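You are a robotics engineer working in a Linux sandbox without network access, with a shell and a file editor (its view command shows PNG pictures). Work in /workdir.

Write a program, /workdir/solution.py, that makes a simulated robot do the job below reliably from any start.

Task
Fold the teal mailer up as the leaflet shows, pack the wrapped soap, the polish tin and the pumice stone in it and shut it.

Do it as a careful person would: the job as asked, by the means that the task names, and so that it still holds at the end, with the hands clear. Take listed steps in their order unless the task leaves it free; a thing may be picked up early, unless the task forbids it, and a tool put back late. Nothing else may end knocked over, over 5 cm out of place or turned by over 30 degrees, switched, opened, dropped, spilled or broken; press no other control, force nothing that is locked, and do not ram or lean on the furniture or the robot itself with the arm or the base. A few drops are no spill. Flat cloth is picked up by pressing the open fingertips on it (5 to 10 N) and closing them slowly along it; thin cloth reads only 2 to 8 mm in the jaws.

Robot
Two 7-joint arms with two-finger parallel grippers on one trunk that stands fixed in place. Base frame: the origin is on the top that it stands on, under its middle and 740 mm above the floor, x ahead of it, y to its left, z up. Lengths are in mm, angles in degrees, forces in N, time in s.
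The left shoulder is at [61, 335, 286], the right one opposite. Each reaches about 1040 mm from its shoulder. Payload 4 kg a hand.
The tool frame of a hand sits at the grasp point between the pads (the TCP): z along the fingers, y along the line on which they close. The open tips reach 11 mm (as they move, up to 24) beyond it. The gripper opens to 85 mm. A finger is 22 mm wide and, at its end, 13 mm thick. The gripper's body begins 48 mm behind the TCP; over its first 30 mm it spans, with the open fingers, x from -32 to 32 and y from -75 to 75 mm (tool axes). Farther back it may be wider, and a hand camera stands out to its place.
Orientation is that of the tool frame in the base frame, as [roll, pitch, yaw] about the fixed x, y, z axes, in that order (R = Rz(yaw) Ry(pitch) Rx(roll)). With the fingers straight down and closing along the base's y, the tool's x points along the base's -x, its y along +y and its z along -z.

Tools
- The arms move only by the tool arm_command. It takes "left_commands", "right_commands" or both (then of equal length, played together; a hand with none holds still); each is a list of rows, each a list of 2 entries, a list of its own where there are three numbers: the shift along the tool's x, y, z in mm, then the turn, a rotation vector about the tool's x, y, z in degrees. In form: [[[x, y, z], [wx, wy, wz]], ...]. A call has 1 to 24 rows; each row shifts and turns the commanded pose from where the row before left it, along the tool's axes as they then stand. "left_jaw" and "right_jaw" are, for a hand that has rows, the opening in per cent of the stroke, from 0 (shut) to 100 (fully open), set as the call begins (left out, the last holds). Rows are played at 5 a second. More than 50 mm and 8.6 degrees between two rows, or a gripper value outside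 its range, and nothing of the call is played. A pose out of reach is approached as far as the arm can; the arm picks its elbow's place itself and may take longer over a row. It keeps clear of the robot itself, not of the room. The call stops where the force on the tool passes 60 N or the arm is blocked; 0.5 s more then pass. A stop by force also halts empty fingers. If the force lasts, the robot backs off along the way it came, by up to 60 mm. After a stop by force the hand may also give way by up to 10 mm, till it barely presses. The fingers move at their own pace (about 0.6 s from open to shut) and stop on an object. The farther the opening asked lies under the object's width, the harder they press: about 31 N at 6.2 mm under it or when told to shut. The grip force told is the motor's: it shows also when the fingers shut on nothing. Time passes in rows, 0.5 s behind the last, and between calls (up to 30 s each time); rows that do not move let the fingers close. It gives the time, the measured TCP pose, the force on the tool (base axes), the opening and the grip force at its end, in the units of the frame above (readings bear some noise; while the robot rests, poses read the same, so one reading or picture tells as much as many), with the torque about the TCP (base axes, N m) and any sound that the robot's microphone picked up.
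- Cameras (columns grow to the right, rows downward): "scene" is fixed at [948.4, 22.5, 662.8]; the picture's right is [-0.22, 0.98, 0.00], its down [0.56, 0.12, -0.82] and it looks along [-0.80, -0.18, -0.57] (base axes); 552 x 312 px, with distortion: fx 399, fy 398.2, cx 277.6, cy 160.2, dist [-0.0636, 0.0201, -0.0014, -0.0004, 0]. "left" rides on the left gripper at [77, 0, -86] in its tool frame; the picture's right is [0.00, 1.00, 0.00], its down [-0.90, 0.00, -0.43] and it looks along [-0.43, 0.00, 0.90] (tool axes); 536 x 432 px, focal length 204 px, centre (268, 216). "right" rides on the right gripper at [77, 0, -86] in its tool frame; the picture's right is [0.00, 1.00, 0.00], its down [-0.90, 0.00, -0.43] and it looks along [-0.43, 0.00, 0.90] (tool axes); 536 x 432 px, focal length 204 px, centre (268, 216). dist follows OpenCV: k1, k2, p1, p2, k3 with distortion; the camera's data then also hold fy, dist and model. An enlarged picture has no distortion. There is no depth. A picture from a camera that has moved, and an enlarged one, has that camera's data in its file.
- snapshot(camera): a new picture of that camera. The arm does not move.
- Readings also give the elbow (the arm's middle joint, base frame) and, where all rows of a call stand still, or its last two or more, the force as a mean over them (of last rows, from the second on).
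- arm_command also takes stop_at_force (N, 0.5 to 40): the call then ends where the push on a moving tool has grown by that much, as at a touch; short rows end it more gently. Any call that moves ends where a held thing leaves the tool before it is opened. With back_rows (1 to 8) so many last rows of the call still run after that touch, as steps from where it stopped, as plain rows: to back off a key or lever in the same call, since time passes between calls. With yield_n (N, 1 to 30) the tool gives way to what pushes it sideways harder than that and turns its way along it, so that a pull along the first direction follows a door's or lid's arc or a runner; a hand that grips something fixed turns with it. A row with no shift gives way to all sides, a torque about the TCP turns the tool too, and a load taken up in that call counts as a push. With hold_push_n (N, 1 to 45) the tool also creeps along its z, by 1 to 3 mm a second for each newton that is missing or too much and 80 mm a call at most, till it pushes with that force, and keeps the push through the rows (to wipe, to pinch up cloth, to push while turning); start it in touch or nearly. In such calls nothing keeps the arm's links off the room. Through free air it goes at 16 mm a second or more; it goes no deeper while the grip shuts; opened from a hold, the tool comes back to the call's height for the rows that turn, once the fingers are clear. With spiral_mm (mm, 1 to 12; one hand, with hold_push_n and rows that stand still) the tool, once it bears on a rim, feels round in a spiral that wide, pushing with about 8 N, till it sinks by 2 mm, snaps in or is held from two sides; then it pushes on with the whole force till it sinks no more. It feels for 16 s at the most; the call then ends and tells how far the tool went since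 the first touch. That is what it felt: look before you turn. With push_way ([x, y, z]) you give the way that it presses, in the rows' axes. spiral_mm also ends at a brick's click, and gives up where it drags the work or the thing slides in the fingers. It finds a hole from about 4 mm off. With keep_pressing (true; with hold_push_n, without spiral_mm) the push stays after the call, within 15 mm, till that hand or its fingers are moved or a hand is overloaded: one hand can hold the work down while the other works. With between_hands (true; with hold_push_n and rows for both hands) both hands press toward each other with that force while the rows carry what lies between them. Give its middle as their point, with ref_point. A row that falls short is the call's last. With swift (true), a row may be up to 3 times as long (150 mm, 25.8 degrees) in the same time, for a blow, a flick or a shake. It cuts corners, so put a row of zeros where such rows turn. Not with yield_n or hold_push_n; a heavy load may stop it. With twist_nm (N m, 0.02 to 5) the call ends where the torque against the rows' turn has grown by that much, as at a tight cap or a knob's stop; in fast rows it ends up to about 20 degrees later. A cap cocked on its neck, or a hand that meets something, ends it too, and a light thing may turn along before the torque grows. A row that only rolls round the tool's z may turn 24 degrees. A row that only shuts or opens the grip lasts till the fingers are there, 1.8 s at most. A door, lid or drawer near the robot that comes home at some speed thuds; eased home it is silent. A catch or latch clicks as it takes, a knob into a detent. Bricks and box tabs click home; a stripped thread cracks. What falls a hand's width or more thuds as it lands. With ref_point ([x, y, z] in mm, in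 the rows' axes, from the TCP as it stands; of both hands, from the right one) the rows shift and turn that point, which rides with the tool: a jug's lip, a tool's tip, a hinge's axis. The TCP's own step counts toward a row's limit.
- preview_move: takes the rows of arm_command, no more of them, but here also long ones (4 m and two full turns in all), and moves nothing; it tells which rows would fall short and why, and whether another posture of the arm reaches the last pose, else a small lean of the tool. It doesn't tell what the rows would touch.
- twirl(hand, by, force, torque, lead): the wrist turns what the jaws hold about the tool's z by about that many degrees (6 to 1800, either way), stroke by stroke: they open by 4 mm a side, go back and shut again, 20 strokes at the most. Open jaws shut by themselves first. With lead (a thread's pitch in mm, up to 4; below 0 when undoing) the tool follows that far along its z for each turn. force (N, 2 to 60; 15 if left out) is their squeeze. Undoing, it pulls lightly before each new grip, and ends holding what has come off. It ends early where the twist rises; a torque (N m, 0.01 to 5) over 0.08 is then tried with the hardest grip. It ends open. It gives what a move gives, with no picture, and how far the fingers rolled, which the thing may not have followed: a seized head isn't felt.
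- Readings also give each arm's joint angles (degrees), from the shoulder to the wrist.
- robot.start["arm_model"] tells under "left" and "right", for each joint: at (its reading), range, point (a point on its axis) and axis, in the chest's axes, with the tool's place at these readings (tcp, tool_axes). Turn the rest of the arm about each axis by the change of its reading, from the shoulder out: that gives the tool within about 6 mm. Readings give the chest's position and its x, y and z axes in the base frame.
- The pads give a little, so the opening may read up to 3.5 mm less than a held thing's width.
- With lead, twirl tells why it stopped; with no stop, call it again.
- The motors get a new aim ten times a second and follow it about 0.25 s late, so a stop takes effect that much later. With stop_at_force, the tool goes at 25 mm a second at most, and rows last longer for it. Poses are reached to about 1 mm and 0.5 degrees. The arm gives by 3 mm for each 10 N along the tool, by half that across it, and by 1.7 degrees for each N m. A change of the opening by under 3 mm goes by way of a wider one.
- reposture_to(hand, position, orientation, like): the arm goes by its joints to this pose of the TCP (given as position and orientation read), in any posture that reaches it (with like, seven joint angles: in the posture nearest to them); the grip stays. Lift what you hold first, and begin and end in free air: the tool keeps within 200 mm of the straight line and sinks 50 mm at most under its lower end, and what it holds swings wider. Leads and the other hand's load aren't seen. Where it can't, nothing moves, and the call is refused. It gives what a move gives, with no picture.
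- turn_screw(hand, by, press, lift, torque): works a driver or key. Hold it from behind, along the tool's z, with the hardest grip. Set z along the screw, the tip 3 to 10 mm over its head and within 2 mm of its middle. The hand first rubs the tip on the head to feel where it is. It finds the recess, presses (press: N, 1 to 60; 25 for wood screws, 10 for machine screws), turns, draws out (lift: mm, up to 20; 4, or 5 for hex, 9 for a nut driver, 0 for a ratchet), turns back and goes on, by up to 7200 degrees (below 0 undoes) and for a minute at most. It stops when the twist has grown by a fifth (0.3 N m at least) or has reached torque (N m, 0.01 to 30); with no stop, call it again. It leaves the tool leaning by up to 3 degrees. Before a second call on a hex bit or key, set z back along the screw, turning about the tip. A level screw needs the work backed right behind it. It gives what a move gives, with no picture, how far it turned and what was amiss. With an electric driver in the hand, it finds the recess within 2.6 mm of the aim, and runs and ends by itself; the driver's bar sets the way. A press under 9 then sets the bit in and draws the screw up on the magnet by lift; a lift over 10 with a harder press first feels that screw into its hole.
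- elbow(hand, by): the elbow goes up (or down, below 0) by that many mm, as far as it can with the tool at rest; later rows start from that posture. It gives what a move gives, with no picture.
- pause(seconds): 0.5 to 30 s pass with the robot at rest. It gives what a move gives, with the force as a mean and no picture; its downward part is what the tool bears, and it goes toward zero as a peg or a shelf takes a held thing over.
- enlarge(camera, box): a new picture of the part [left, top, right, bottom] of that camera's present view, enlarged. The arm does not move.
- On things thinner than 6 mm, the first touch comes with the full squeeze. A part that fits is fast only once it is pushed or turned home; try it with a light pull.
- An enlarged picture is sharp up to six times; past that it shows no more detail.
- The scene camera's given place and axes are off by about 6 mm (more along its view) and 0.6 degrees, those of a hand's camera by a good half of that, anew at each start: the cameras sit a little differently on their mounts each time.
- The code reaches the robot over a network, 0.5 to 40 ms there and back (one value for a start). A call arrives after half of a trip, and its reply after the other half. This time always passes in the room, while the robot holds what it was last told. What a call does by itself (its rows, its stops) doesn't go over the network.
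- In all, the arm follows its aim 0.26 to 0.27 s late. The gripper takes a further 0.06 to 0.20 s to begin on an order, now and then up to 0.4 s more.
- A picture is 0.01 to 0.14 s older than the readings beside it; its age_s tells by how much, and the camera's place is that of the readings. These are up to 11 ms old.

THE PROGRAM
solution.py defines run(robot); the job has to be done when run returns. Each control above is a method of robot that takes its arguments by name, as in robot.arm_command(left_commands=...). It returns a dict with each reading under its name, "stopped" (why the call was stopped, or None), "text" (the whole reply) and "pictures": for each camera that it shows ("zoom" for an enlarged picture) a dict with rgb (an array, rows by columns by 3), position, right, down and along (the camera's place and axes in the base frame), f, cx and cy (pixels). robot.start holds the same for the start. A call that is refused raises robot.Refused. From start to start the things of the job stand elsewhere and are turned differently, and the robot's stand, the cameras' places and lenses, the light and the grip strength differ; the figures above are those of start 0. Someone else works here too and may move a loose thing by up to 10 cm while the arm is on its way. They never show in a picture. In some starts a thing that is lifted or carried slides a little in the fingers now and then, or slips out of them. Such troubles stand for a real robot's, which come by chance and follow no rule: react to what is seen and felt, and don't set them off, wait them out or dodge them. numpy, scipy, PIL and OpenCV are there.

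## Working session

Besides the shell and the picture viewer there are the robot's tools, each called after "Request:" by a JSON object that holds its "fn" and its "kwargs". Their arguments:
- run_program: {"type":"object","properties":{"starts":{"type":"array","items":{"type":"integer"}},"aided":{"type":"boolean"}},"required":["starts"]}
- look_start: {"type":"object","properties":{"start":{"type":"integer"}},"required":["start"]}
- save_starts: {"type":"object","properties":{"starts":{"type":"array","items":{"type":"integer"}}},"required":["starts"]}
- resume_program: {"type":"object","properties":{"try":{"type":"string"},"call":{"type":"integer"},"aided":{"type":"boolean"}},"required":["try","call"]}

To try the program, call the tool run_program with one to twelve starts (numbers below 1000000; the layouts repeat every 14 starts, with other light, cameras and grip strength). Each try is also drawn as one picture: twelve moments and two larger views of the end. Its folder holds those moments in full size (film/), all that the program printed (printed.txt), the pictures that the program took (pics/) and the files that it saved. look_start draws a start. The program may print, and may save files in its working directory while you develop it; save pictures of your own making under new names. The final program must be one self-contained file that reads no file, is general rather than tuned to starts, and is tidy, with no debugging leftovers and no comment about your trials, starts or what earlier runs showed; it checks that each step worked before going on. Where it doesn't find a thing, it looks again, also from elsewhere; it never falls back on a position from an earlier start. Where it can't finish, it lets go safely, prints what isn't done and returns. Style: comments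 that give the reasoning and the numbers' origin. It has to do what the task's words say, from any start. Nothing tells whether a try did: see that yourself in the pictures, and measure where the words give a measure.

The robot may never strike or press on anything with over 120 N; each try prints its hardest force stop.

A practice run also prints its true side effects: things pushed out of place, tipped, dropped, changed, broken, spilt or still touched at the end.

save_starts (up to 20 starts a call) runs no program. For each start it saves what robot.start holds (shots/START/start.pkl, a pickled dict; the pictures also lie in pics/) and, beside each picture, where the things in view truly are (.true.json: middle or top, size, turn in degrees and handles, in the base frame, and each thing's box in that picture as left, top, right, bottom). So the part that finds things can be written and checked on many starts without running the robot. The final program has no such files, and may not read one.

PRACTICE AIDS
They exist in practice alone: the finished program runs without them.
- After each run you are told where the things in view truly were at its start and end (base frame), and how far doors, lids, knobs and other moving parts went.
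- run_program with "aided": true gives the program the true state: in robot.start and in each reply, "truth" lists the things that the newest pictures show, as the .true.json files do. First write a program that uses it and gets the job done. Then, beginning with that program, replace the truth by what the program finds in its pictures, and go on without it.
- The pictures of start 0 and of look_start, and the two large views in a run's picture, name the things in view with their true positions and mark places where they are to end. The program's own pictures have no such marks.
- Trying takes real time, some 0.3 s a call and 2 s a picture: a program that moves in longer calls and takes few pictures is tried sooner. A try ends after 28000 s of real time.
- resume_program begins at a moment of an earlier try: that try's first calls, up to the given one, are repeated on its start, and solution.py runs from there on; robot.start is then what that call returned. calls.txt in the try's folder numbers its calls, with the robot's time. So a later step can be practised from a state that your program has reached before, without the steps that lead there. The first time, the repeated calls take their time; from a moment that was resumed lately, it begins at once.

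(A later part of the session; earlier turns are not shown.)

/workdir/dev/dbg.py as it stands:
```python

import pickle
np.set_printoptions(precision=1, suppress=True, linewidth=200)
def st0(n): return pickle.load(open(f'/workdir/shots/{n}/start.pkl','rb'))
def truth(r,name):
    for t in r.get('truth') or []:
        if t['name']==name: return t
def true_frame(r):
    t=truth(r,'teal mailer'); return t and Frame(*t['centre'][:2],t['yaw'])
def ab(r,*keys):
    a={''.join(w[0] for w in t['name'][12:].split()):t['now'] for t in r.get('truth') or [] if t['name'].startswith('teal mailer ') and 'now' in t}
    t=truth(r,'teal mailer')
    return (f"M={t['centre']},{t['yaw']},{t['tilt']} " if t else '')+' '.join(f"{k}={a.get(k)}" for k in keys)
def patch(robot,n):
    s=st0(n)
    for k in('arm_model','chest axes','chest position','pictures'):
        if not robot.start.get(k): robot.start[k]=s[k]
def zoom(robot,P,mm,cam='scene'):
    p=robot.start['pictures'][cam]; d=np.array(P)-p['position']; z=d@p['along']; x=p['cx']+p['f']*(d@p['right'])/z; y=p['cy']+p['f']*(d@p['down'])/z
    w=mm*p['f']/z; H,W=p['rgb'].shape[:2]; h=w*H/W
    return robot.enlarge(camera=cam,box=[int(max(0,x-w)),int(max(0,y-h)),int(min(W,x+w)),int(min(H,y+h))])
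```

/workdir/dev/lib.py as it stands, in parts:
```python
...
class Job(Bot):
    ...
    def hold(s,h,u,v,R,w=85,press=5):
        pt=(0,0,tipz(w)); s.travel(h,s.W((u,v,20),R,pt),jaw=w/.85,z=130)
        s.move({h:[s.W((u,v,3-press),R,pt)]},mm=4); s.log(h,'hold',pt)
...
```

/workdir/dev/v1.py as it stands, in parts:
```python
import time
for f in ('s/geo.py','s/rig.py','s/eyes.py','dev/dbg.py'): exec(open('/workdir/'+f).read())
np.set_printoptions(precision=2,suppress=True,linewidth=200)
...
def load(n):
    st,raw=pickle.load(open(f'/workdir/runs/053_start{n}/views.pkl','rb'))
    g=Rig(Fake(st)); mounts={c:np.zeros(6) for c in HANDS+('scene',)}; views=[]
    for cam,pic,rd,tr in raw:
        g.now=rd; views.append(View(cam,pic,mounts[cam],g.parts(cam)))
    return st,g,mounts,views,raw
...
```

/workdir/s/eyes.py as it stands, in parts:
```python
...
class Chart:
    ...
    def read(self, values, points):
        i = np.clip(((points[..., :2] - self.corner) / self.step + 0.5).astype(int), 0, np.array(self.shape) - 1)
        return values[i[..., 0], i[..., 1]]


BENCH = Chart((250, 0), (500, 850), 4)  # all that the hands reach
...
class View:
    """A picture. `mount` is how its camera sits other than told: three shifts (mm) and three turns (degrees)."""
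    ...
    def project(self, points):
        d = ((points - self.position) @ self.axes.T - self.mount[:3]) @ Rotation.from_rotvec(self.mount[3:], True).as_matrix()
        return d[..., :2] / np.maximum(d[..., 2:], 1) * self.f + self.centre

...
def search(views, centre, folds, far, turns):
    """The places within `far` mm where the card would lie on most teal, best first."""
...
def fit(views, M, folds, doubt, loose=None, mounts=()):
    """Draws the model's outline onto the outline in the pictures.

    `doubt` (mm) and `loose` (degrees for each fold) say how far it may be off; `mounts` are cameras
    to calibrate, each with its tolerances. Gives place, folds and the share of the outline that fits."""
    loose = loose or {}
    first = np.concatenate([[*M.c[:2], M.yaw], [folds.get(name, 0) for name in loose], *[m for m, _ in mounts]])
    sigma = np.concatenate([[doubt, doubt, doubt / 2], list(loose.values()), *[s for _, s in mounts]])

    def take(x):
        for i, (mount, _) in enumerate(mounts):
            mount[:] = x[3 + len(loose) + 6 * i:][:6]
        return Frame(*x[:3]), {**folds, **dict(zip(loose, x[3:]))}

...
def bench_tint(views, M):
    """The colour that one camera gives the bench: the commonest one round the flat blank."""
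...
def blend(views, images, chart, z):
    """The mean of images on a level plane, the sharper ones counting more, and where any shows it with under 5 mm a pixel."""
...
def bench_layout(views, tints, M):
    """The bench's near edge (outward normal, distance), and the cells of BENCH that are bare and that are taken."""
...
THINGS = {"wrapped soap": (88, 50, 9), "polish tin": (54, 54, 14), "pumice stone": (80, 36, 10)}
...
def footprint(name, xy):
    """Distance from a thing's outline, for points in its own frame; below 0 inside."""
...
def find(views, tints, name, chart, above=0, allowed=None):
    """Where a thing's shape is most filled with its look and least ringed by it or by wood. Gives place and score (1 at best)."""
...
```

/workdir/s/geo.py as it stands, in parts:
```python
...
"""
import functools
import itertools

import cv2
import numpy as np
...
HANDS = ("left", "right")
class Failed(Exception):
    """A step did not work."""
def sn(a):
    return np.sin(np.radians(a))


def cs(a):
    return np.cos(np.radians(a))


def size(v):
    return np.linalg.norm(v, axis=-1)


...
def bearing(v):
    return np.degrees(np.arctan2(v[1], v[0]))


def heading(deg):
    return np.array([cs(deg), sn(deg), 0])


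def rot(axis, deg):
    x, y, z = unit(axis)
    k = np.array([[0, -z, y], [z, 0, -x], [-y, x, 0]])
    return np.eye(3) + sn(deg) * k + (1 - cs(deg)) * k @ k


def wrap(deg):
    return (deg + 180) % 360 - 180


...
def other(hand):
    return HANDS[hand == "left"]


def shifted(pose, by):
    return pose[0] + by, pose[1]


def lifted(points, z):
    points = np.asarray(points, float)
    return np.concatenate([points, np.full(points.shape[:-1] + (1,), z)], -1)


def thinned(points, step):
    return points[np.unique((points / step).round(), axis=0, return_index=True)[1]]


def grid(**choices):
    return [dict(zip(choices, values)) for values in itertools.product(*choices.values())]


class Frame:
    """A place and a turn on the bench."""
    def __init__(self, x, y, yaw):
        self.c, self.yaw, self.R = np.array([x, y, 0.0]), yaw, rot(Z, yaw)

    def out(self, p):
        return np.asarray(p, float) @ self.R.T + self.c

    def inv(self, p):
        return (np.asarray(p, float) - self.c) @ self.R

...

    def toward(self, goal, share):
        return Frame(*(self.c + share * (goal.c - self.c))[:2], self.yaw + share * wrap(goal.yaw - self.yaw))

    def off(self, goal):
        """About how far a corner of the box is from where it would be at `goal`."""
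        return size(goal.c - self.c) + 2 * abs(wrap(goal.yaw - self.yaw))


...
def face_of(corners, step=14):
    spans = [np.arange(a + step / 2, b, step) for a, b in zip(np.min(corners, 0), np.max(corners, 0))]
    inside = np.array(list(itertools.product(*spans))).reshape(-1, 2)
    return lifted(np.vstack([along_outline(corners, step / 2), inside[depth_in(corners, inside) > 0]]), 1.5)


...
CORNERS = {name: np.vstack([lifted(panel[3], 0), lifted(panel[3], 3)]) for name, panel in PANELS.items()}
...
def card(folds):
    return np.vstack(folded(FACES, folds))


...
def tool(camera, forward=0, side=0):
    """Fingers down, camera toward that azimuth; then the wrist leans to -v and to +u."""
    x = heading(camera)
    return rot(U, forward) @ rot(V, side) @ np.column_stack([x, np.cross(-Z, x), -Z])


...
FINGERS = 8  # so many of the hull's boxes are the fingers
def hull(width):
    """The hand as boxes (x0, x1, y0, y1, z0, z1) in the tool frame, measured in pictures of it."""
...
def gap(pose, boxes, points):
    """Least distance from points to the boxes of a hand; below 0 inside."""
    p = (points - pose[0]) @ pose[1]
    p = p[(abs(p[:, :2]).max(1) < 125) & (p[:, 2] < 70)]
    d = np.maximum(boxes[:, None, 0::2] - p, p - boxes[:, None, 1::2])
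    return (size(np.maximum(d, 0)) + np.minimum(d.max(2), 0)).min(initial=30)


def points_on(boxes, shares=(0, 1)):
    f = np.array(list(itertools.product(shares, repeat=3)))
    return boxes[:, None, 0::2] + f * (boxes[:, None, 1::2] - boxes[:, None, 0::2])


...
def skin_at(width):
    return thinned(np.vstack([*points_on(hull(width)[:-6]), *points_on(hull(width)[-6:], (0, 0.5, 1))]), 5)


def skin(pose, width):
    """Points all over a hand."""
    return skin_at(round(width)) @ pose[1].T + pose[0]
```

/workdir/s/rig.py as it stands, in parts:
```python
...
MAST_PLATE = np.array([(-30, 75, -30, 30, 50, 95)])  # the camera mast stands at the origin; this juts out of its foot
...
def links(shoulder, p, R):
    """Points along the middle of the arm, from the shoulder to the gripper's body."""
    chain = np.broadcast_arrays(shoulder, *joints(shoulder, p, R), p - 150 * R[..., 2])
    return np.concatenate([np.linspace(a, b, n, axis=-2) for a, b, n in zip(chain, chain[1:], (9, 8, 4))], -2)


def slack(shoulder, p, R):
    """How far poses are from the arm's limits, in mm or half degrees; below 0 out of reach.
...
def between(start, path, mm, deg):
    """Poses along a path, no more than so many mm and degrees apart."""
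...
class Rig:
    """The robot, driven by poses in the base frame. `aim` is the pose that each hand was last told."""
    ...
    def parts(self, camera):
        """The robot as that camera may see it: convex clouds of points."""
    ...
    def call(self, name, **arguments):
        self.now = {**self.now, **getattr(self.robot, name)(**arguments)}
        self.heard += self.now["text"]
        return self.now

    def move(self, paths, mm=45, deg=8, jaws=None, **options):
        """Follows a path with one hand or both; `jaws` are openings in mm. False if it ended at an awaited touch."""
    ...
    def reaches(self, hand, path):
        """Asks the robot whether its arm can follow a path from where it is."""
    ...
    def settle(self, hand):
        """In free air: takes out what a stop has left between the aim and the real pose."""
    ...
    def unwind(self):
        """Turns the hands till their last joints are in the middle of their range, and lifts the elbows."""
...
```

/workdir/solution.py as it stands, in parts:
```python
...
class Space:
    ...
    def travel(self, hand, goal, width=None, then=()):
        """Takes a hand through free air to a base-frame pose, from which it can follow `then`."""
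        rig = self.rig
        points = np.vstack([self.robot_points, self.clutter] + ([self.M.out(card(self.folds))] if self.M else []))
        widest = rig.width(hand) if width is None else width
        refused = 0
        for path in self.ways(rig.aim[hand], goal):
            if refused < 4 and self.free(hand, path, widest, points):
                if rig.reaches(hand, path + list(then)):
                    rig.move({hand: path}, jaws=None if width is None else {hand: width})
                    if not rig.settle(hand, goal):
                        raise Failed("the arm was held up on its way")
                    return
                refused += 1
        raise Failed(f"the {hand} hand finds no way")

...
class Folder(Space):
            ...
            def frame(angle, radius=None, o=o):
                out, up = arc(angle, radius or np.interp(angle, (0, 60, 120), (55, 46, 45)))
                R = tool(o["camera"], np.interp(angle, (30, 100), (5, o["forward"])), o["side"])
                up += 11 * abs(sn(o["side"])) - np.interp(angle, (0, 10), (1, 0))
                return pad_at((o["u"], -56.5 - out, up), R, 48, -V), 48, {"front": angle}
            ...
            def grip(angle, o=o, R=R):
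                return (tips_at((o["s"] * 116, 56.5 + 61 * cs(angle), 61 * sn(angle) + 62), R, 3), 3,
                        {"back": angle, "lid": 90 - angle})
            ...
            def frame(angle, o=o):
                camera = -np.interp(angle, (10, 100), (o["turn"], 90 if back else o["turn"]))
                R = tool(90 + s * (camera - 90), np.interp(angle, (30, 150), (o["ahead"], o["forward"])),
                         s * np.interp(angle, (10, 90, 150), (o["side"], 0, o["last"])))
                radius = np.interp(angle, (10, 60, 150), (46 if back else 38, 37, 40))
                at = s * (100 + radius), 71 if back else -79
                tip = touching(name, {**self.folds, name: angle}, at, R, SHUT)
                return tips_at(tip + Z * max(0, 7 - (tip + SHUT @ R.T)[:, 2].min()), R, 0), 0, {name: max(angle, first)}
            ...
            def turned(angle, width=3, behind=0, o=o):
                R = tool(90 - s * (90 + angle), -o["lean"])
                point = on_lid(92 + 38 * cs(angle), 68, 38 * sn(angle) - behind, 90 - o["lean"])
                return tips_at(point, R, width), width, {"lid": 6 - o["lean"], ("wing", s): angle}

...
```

```bash
cd /workdir; python3 - <<'E'
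import re
s=open('s/geo.py').read()
s=s.replace("import itertools\n","import itertools\nfrom types import SimpleNamespace\n")
s=s.replace('''def grid(**choices):
    return [dict(zip(choices, values)) for values in itertools.product(*choices.values())]
''','''def table(*columns):
    """All combinations, one in each row."""
    return np.array(list(itertools.product(*columns)), float).reshape(-1, len(columns))
''')
s=s.replace('''        self.c, self.yaw, self.R = np.array([x, y, 0.0]), yaw, rot(Z, yaw)
''','''        self.c, self.yaw, self.R, self.row = np.array([x, y, 0.0]), yaw, rot(Z, yaw), np.array([[x, y, yaw]], float)
''')
s=s.replace('''    def toward(self, goal, share):
        return Frame(*(self.c + share * (goal.c - self.c))[:2], self.yaw + share * wrap(goal.yaw - self.yaw))

    def off(self, goal):
        """About how far a corner of the box is from where it would be at `goal`."""
        return size(goal.c - self.c) + 2 * abs(wrap(goal.yaw - self.yaw))
''','''    def toward(self, goal):
        """Places on the straight way to another frame."""
        way = goal.row - self.row
        way[0, 2] = wrap(way[0, 2])
        return self.row + np.linspace(0, 1, 2 + int(self.off(goal.row)[0] / 20))[:, None] * way

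    def off(self, places):
        """About how far a corner of the box is from where it would be at these places."""
        return size(places[:, :2] - self.c[:2]) + 2 * abs(wrap(places[:, 2] - self.yaw))


def spins(places):
    """Many frames at once are `places`: rows of x, y and yaw."""
    c, s = cs(places[:, 2]), sn(places[:, 2])
    return np.stack([c, -s, 0 * c, s, c, 0 * c, 0 * c, 0 * c, 0 * c + 1], 1).reshape(-1, 3, 3)


def spread(places, points):
    return points @ spins(places).transpose(0, 2, 1) + lifted(places[:, None, :2], 0)
''')
s=s.replace("inside = np.array(list(itertools.product(*spans))).reshape(-1, 2)","inside = table(*spans)")
s=s.replace("f = np.array(list(itertools.product(shares, repeat=3)))\n    return boxes[:, None, 0::2] + f * (","return boxes[:, None, 0::2] + table(shares, shares, shares) * (")
open('s/geo.py','w').write(s)
E
cat > s/plan.py <<'E'


# ----------------------------------------------------------------- planning
# What hands and card keep clear of: its height, the least margin, the margin beyond that which costs nothing, and
# the cost of coming closer than the least. The neighbours' boards are low, but rods up to 150 mm stand on them.
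# Goods that are in the way can be set aside.
OBSTACLES = {
    "feet": (350, 8, 25, np.inf), "mast": (900, 8, 25, np.inf), "mast's foot": (95, 5, 20, np.inf),
    "leaflets": (450, 5, 20, np.inf), "boards": (35, 3, 15, np.inf), "rods": (165, 0, 25, 1.5),
    **{name: (18, 3, 12, 1.2) for name in THINGS},
}
TOP, LEAST, AMPLE, PRICE = np.array(list(OBSTACLES.values()), np.float32).T
LOAD = np.array([(-50, 50, -30, 30, -5, 45)])  # any of the goods in the jaws, as a box in the tool frame


def shortfall(margin, ample):
    """The cost of a margin: none if it is ample, 1 at 0, endless below."""
    return np.where(margin < 0, np.inf, np.maximum(0, 1 - margin / ample) ** 2)


def crowding(margins):
    return np.where(margins < 0, PRICE, np.minimum(PRICE / 2, 1) * np.maximum(0, 1 - margins / AMPLE) ** 2).sum(-1)


def lowest(points):
    """All obstacles stand on the bench, so that only the lowest point over each spot counts."""
    return thinned(points[np.argsort(points[:, 2])], (10, 10, 1e4))


def stacked(poses):
    return np.array([p for p, _ in poses]), np.array([R for _, R in poses])


def arm_gap(a, b):
    """The distance between the middles of two arms, less their 50 mm radius. The grippers are left to hand_gap."""
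    apart = size(a[..., :, None, :] - b[..., None, :, :])
    apart[..., -3:, -3:] = np.inf
    return apart.min((-1, -2)) - 100


def hand_gap(a, a_width, b, b_width):
    if size((a[0] - 80 * a[1][:, 2]) - (b[0] - 80 * b[1][:, 2])) > 290:
        return 30
    return min(gap(a, hull(a_width), skin(b, b_width)), gap(b, hull(b_width), skin(a, a_width)))


class Option:
    """One way for a hand to do a step. Each frame is a pose on the work, the opening, and the folds that it makes.

    The first frame is in free air. `grip` names the hold that the option takes, if any."""

    def __init__(self, frames, cost=0, choice=None, grip=None):
        self.frames, self.cost, self.choice, self.grip = frames, np.full(2, 1.0) * cost, choice, grip
        self.p, self.R = stacked([frame[0] for frame in frames])

    @functools.cached_property
    def cloud(self):
        return lowest(np.vstack([skin(pose, width) for pose, width, _ in self.frames]))

    def at(self, places):
        return spread(places, self.p), spins(places)[:, None] @ self.R

    def poses(self, frame):
        return [frame.pose(pose) for pose, _, _ in self.frames]


def options(frames, cost, grip=lambda c: None, **choices):
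    """An option for each combination of the choices; its frames, cost and grip are functions of the combination."""
    combinations = [SimpleNamespace(**dict(zip(choices, values))) for values in itertools.product(*choices.values())]
    return [Option(frames(c), cost(c), c, grip(c)) for c in combinations]


class Space:
    """What stands where, and which places, poses and paths have room."""

    def __init__(self, rig):
        self.rig, self.M, self.folds, self.things = rig, None, {}, {}
        self.grips, self.loaded, self.tried = dict.fromkeys(HANDS), None, []
        self.normal, self.edge, self.bare = U, np.inf, None
        self.beside = np.full(BENCH.shape + (len(OBSTACLES),), 999, np.float32)
        plate = np.maximum(MAST_PLATE[0, 0:4:2] - BENCH.xy, BENCH.xy - MAST_PLATE[0, 1:4:2]).max(-1)
        self.mark("feet", np.min([size(BENCH.xy - s[:2]) for s in rig.shoulder.values()], 0) - 50)
        self.mark("mast", size(BENCH.xy) - 28)
        self.mark("mast's foot", np.minimum(size(BENCH.xy) - 52, plate))
        # Until the bench has been looked at, the hands stay high and ahead.
        self.mark("leaflets", BENCH.xy[..., 0] - 90)
        self.mark("rods", -1)

    def mark(self, name, distance):
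        self.beside[..., list(OBSTACLES).index(name)] = distance

    def note(self, name, frame):
        """Notes where one of the goods lies; None while it is held or packed."""
        self.things[name] = frame
        self.mark(name, footprint(name, frame.inv(lifted(BENCH.xy, 0))) if frame else 999)

    def depth(self, points):
        """How far in from the bench's edge."""
        return self.edge - points[..., :2] @ self.normal[:2]

    def margins(self, points):
        return np.maximum(BENCH.read(self.beside, points), np.float32(points[..., 2:]) - TOP).min(-2, initial=999) - LEAST

    def card_margins(self, places, points):
        flat, raised = (self.margins(spread(places, lowest(points[(points[:, 2] < 6) == low]))) for low in (True, False))
        flat[:, :3] = np.maximum(flat[:, :3], AMPLE[:3] / 2)  # flat card slides under the robot's feet
        return np.minimum(flat, raised)

    def arm(self, hand, p, R):
        return links(self.rig.shoulder[hand], p, R)

    def arm_margins(self, hand, p, R):
        """From the arm's limits, and between its links and the mast."""
        return np.stack([slack(self.rig.shoulder[hand], p, R), size(self.arm(hand, p, R)[..., :2]).min(-1) - 80], -1)

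    def rate(self, option, places):
        """What an option costs each hand at each place, from the arm's limits and from what stands around."""
        p, R = option.at(places)
        costs = np.array([shortfall(self.arm_margins(hand, p, R).min(1), 30).sum(1) for hand in HANDS])
        some = np.isfinite(costs).any(0)
        costs[:, some] += crowding(self.margins(spread(places[some], option.cloud)))
        return costs + option.cost[:, None]

    def regrasp(self, option):
        return np.array([0.25 * bool(option.grip and option.grip != self.grips[hand]) for hand in HANDS])[:, None]

    def places(self):
        """Where the mailer may be brought, cheapest first, with the cost of that. The flat blank can't be turned."""
        if self.folds.get("front", 0) < 45:
            places = self.M.row + table(range(-150, 151, 15), range(-150, 151, 15), [0])
            costs = 0.8 + self.M.off(places) / 200
        else:
            depth, along, turn = table(range(20, 220, 13), range(-480, 481, 24), range(-60, 61, 15)).T
            centres = np.outer(self.edge - depth, self.normal) + np.outer(along, np.cross(Z, self.normal))
            places = np.column_stack([centres[:, :2], bearing(self.normal) + 90 + turn])
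            costs = 0.35 + self.M.off(places) / 700
        return places[np.argsort(costs)], np.sort(costs)

    def choose(self, works, holds, give=5, overhang=0, shared=None, spacing=0, reluctance=0):
        """The cheapest place of the mailer, hand, working option and holding option.

        The hand's body may push flaps aside by `give` mm, and the floor may jut over the bench's edge by `overhang`.
        The hold lasts for the first `shared` frames; `spacing` is the cost of a mm in u between the hands."""
        rest = card(self.folds)
        states = [card({**self.folds, **folds}) for _, _, folds in works[0].frames]
        moving = thinned(np.vstack([state[size(state - rest) > 4] for state in states]), 6)
        swept = np.vstack([rest, moving])

        @functools.cache
        def fitting(option):
            """What it costs on the card itself."""
            if option in works:
                gaps = [gap(pose, hull(width)[FINGERS:], card({**self.folds, **folds})) + give for pose, width, folds in option.frames]
                return shortfall(min(gaps) - 1.5, 5 + give) + 0.5 * self.tried.count(option.choice)
            return shortfall(gap(option.frames[-1][0], hull(option.frames[-1][1])[FINGERS:], swept) - 1.5, 5)

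        @functools.cache
        def together(work, hold):
            least = 30
            for pose, width, _ in sorted(work.frames[:shared], key=lambda frame: size(frame[0][0] - hold.p[-1]))[:5]:
                least = min(least, hand_gap(pose, width, *hold.frames[-1][:2])) if least > 6 else least
            return shortfall(least - 6, 20) + spacing * abs(work.p[0, 0] - hold.p[-1, 0])

        def rated(group, places, limit):
            costs = np.full((len(group), 2, len(places)), np.inf)
            for i, option in enumerate(group):
                if option.cost.min() < limit:
                    costs[i] = self.rate(option, places) + self.regrasp(option)
                    costs[i] += fitting(option) if costs[i].min() < limit else np.inf
            return costs

        best = SimpleNamespace(cost=np.inf)
        cheapest = sum(min(option.cost.min() for option in group) for group in (works, holds) if group)
        places, moves = self.places()
        batches = [(self.M.row, np.zeros(1))] + [(places[i:i + 400], moves[i:i + 400] + reluctance) for i in range(0, len(places), 400)]
        for places, base in batches:
            if base[0] + cheapest > best.cost - 0.15:
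                break
            support = self.depth(spread(places, CORNERS["floor"])).min(1) + overhang - 4
            stays, base = base[0] == 0, base + shortfall(support, 14) + crowding(self.card_margins(places, moving if base[0] == 0 else swept))
            places, base = (values[base + cheapest < best.cost] for values in (places, base))
            if not len(places):
                continue
            limit = best.cost - base.min()
            work_costs = rated(works, places, limit) + base
            hold_costs = rated(holds, places, best.cost - work_costs.min())[:, ::-1] if holds and work_costs.min() < best.cost else 0 * base[None, None]
            bounds = work_costs.min(0) + hold_costs.min(0)
            for h, i in zip(*np.unravel_index(np.argsort(bounds, None)[:40], bounds.shape)):
                if bounds[h, i] >= best.cost:
                    break
                hand, place = HANDS[h], self.M if stays else Frame(*places[i])
                if not holds:
                    best = SimpleNamespace(cost=bounds[h, i], place=place, hand=hand, work=works[work_costs[:, h, i].argmin()], hold=None)
                    break
                costs = work_costs[:, h, i, None] + hold_costs[:, h, i]
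                for w, k in zip(*np.unravel_index(np.argsort(costs, None)[:300], costs.shape)):
                    if costs[w, k] >= best.cost:
                        break
                    cost = costs[w, k] + together(works[w], holds[k])
                    if cost < best.cost:
                        mine, theirs = self.arm(hand, *works[w].at(place.row)), self.arm(other(hand), *holds[k].at(place.row))
                        cost += shortfall(arm_gap(mine[0, :shared], theirs[0, -1]).min() - 10, 50)
                    if cost < best.cost:
                        best = SimpleNamespace(cost=cost, place=place, hand=hand, work=works[w], hold=holds[k])
        if best.cost == np.inf:
            raise Failed("there is no room for it")
        best.moving = moving
        return best

    def free(self, hand, path, width):
        """Whether a hand gets along a path in free air. Near its ends it may be as close to things as it is there."""
        rig, partner = self.rig, other(hand)
        poses = [rig.aim[hand]] + between(rig.aim[hand], path, 30, 10)
        p, R = stacked(poses)
        boxes = np.vstack([hull(width), LOAD]) if self.loaded == hand else hull(width)
        points = np.vstack([skin_at(round(width)), *points_on(boxes[-1:])])

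        def kept(margins, ample):
            margins = np.reshape(margins, (len(p), -1))
            near = [margins[end] - 2 + np.maximum(0, size(p - p[end]) - 100)[:, None] / 4 for end in (0, -1)]
            return (margins >= np.minimum(ample, np.minimum(*near))).all()

        if not (kept(self.arm_margins(hand, p, R), 5) and kept(self.margins(points @ R.transpose(0, 2, 1) + p[:, None]), 12)
                and kept(arm_gap(self.arm(hand, p, R), self.arm(partner, *rig.aim[partner])), 15)
                and (self.loaded != hand or kept(self.depth(p), 25))):
            return False
        cardboard = self.M.out(card(self.folds)) if self.M else np.zeros((0, 3))
        return kept([(gap(pose, boxes, cardboard), hand_gap(pose, width, rig.aim[partner], rig.width(partner))) for pose in poses], 15)

    def ways(self, hand, goal):
        """Paths to a pose: draw back, swing round the shoulder at some height, come in."""
        foot = self.rig.shoulder[hand] * (1, 1, 0)

        def raised(pose, height, backward):
            way = -pose[1][:, 2] if backward else Z
            return shifted(pose, way * max(0, height - pose[0][2]) / way[2])

        def polar(pose):
            p, R = pose
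            around, camera = bearing(p - foot), bearing(R[:, 0] - R[:, 2] * R[2, 0] / (R[2, 2] - 1))
            lean = Rotation.from_matrix(R @ tool(camera).T).as_rotvec()
            return np.array([around, size((p - foot)[:2]), p[2], wrap(camera - around), *lean])

        yield [goal]
        for bulge, height, back, into in itertools.product((0, 80, -70, 170), (130, 190, 250, 320), (1, 0), (1, 0)):
            a, b = raised(self.rig.aim[hand], height, back), raised(goal, height, into)
            if not bulge:
                yield [a, b, goal]
            swing = []
            for share in (0.2, 0.4, 0.6, 0.8):
                around, far, z, turn, *lean = polar(a) + share * (polar(b) - polar(a))
                swing.append((foot + heading(around) * (far + bulge * sn(180 * share)) + Z * z,
                              Rotation.from_rotvec(lean).as_matrix() @ tool(around + turn)))
            yield [a, *swing, b, goal]

    def travel(self, hand, poses, width=None):
        """Takes a hand through free air to the first of some poses, in a posture from which it can follow the rest."""
        rig = self.rig
        widest = rig.width(hand) if width is None else width
        paths = (path for path in self.ways(hand, poses[0]) if self.free(hand, path, widest))
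        for path in itertools.islice(paths, 5):
            if rig.reaches(hand, path + poses[1:]):
                rig.move({hand: path}, jaws=None if width is None else {hand: width})
                return rig.settle(hand)
            rig.call("elbow", hand=hand, by=300)
        raise Failed(f"the {hand} hand finds no way")

    def go_to_best(self, hand, places, height, costs):
        """Takes a hand, upright and at that height, to the cheapest of some places that it finds a way to."""
        upright = Option([((Z * height, tool(0)), 85, {})])
        costs = costs + self.rate(upright, places)[HANDS.index(hand)]
        for _ in range(4):
            i = costs.argmin()
            if costs[i] == np.inf:
                break
            try:
                return self.travel(hand, upright.poses(Frame(*places[i])))
            except Failed:
                costs[Frame(*places[i]).off(places) < 90] = np.inf
        raise Failed(f"the {hand} hand finds no free place")

    def make_way(self, hand, poses, room=190):
        """Parks a hand, unless it is clear of the poses that the other one is about to take."""
        rig, partner = self.rig, other(hand)
        p, R = stacked([rig.aim[partner]] + between(rig.aim[partner], poses, 60, 30))
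        theirs = cKDTree(np.vstack([p, *self.arm(partner, p, R)]))

        def distance(p, R):
            return theirs.query(np.concatenate([p[:, None], self.arm(hand, p, R)[:, 4:]], 1))[0].min(1)

        if distance(*stacked([rig.aim[hand]]))[0] > room and rig.aim[hand][0][2] > 100:
            return
        around, far, turn = table(range(-75, 76, 15), (320, 400, 480), (-60, 0, 60)).T
        places = np.column_stack([rig.shoulder[hand][:2] + np.column_stack([far * cs(around), far * sn(around)]), around + turn])
        p = lifted(places[:, :2], 270)
        costs = 6 * np.maximum(0, 1 - distance(p, spins(places) @ tool(0)) / (room + 70)) + Frame(*rig.aim[hand][0][:2], 0).off(places * (1, 1, 0)) / 900
        self.go_to_best(hand, places, 270, costs + abs(wrap(places[:, 2] - bearing(rig.aim[hand][1][:, 0]))) / 900)
E
cat > s/watch.py <<'E'


# ------------------------------------------------------------------ looking
class Watch(Space):
    """Keeps what is known of the mailer and the goods up to date."""

    def __init__(self, rig):
        super().__init__(rig)
        self.mounts, self.tints, self.views = {camera: np.zeros(6) for camera in (*HANDS, "scene")}, {}, []
        self.scene = self.view("scene", rig.robot.start["pictures"]["scene"])

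    def view(self, camera, picture):
        return View(camera, picture, self.mounts[camera], self.rig.parts(camera))

    def snap(self, camera):
        return self.view(camera, self.rig.robot.snapshot(camera=camera)["pictures"][camera])

    def zoom(self, point, mm):
        """The scene camera's picture of so many mm round a point."""
        shape = np.array(self.scene.teal.shape[::-1])
        half = np.minimum(shape / 2, shape / shape[1] * mm * self.scene.f[0] / max(1, self.scene.depth(point)))
        middle = np.clip(self.scene.project(point), half, shape - half)
        box = np.concatenate([middle - half, middle + half]).astype(int).tolist()
        return self.view("scene", self.rig.robot.enlarge(camera="scene", box=box)["pictures"]["zoom"])

    def peer(self, hand, target, turn, height):
        """A picture of a point, from as near as the hand gets to that side of it (0 is the far one)."""
        azimuth = bearing(target - self.rig.shoulder[hand]) + turn
        ideal = Frame(*(target + heading(azimuth) * (height - 130) / 2)[:2], azimuth)
        places = ideal.row + table(range(-300, 301, 30), range(-300, 301, 30), (-20, 0, 20))
        costs = ideal.off(places) / 200
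        best = Frame(*places[(costs + self.rate(Option([((Z * height, tool(0)), 85, {})]), places)[HANDS.index(hand)]).argmin()])
        self.make_way(other(hand), [best.pose((Z * height, tool(0)))])
        self.go_to_best(hand, places, height, costs)
        return self.snap(hand)

    def round_trip(self, target, height):
        """Pictures of a point from three sides by each hand, and from the scene camera."""
        views = []
        for hand, turn in itertools.product(HANDS, (80, 0, -80)):
            with contextlib.suppress(Failed):
                views.append(self.peer(hand, target, turn * (1 if hand == "left" else -1), height + abs(turn) * 0.7))
        return views + [self.snap("scene")]

    def survey(self):
        """Finds the blank, calibrates the cameras on it, and charts the bench and the goods."""
        def most_teal():
            teal = ndimage.uniform_filter(blend(self.views, [view.teal for view in self.views], BENCH, 0)[0], 260 // BENCH.step)
            teal[BENCH.xy[..., 0] < 60] = 0  # the leaflet, which is teal too, stands behind the mast
            return lifted(BENCH.xy.reshape(-1, 2)[teal.argmax()] if teal.max() > 0.1 else (300, 0), 0)

        self.views += [self.snap(camera) for camera in self.mounts]
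        self.rig.unwind()
        self.views += self.round_trip(most_teal(), 205)
        # The cameras' tolerances are the robot's data: along the view they are worse.
        mounts = [(mount, np.array([6, 6, 10, 0.6, 0.6, 0.6]) * (1 if camera == "scene" else 0.6)) for camera, mount in self.mounts.items()]
        M, _, share = fit(self.views[-7:], search(self.views[-7:], most_teal(), {}, 130, range(0, 360, 10))[0], {}, 12, mounts=mounts)
        if share < 0.7:
            self.views = []
            raise Failed("the flat blank was not found")
        self.M = M
        self.tints = {camera: bench_tint([view for view in self.views if view.camera == camera], M) for camera in self.mounts}
        self.normal, self.edge, self.bare, taken = bench_layout(self.views, self.tints, M)
        # The goods lie within reach of the blank, and the leaflets stand in a row at the back of the bench.
        self.near = (size(BENCH.xy - M.c[:2]) < 560) & (self.depth(BENCH.xy) > 15) & (self.depth(BENCH.xy) < 480)
        for name in THINGS:
            self.note(name, find(self.views, self.tints, name, BENCH, allowed=self.near)[0])
            taken &= footprint(name, self.things[name].inv(lifted(BENCH.xy, 0))) > 28
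        taken = ndimage.binary_opening(taken, iterations=1)
        for name, cells in (("boards", taken), ("rods", taken), ("leaflets", ~self.bare & (self.depth(BENCH.xy) > 480))):
            self.mark(name, ndimage.distance_transform_edt(~cells) * BENCH.step - 2)
E
sed -i 's/^import functools/import contextlib\nimport functools/' s/geo.py
cat > mk <<'E'
#!/bin/bash
cat "$@" > solution.py && python3 -m py_compile solution.py && echo built
E
cat > dev/sv.py <<'E'

def run(robot):
    import time
    g=Rig(robot); w=Watch(g); raw=[]; T={t['name']:t for t in robot.start['truth']}
    snap=robot.snapshot
    class R:
        def __getattr__(s,k): return getattr(robot,k)
        def snapshot(s,camera):
            r=snap(camera=camera); raw.append((camera,r['pictures'][camera],dict(g.now,pictures=None),r.get('truth')))
            for t in r.get('truth') or []: T[t['name']]=t
            return r
    g.robot=R(); t0=time.process_time()
    try: w.survey()
    finally: pickle.dump((robot.start,raw),open('views.pkl','wb'))
    m=T['teal mailer']
    print('M',w.M.c[:2]-m['centre'][:2],round(w.M.yaw-m['yaw'],2),'edge',round(bearing(w.normal),1),round(w.edge),'views',len(w.views),'t',g.now['time'],'cpu',round(time.process_time()-t0))
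    print([(n,(w.things[n].c[:2]-T[n]['centre'][:2]).round().tolist()) for n in THINGS if n in T])
E
./mk s/geo.py s/rig.py s/eyes.py s/plan.py s/watch.py dev/dbg.py dev/sv.py; cat runs/053_start4/printed.txt runs/053_start11/printed.txt | cut -c1-200; python3 - <<'E'
import pickle
s=pickle.load(open('/workdir/shots/3/start.pkl','rb')); print(s.keys())
E
```

```text
built
wrapped soap left [254. 326.  29.] -57
wrapped soap right [254. 326.  29.] 36
     right hand would fall short: row 1, 2, 3 (row 1: the arm would meet the other arm; short by 159.0 mm and 33.0 degrees; another posture of the arm reaches the last pose)
polish tin left [112. 192.  29.] -101
polish tin right [112. 192.  29.] 134
     right hand would fall short: row 2, 3 (row 2: the arm would meet the other arm; short by 6.0 mm and 0.0 degrees; another posture of the arm reaches the last pose)
pumice stone left [ 16. 200.  29.] -111
pumice stone right [ 16. 200.  29.] 132
     right hand would fall short: row 1, 2, 3 (row 1: the arm would meet the other arm; short by 22.0 mm and 5.0 degrees; another posture of the arm reaches the last pose)
wrapped soap left [321. 319.  29.] 9
wrapped soap right [321. 319.  29.] 21
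     right hand would fall short: row 1, 2, 3 (row 1: the arm would meet the other arm; short by 261.0 mm and 61.0 degrees; another posture of the arm reaches the last pose)
polish tin left [186. 361.  29.] -118
polish tin right [186. 361.  29.] 18
     right hand would fall short: row 1, 2, 3 (row 1: joint 4 at its end (1 is at the shoulder); short by 30.0 mm and 6.0 degrees; no clear posture reaches the last pose from here; it does with the to
pumice stone left [  4. 225.  29.] -128
pumice stone right [  4. 225.  29.] 125
     right hand would fall short: row 1, 2, 3 (row 1: the arm would meet the other arm; short by 40.0 mm and 9.0 degrees; no clear posture reaches the last pose from here; it does with the tool turned
dict_keys(['stopped', 'text', 'time', 'left_position', 'left_orientation', 'left_ft_force', 'left_moment', 'left_width', 'left_grasp_force', 'left_joint angles', 'left_elbow', 'right_position', 'right_orientation', 'right_ft_force', 'right_moment', 'right_width', 'right_grasp_force', 'right_joint angles', 'right_elbow', 'chest position', 'chest axes', 'pictures', 'arm_model'])
```

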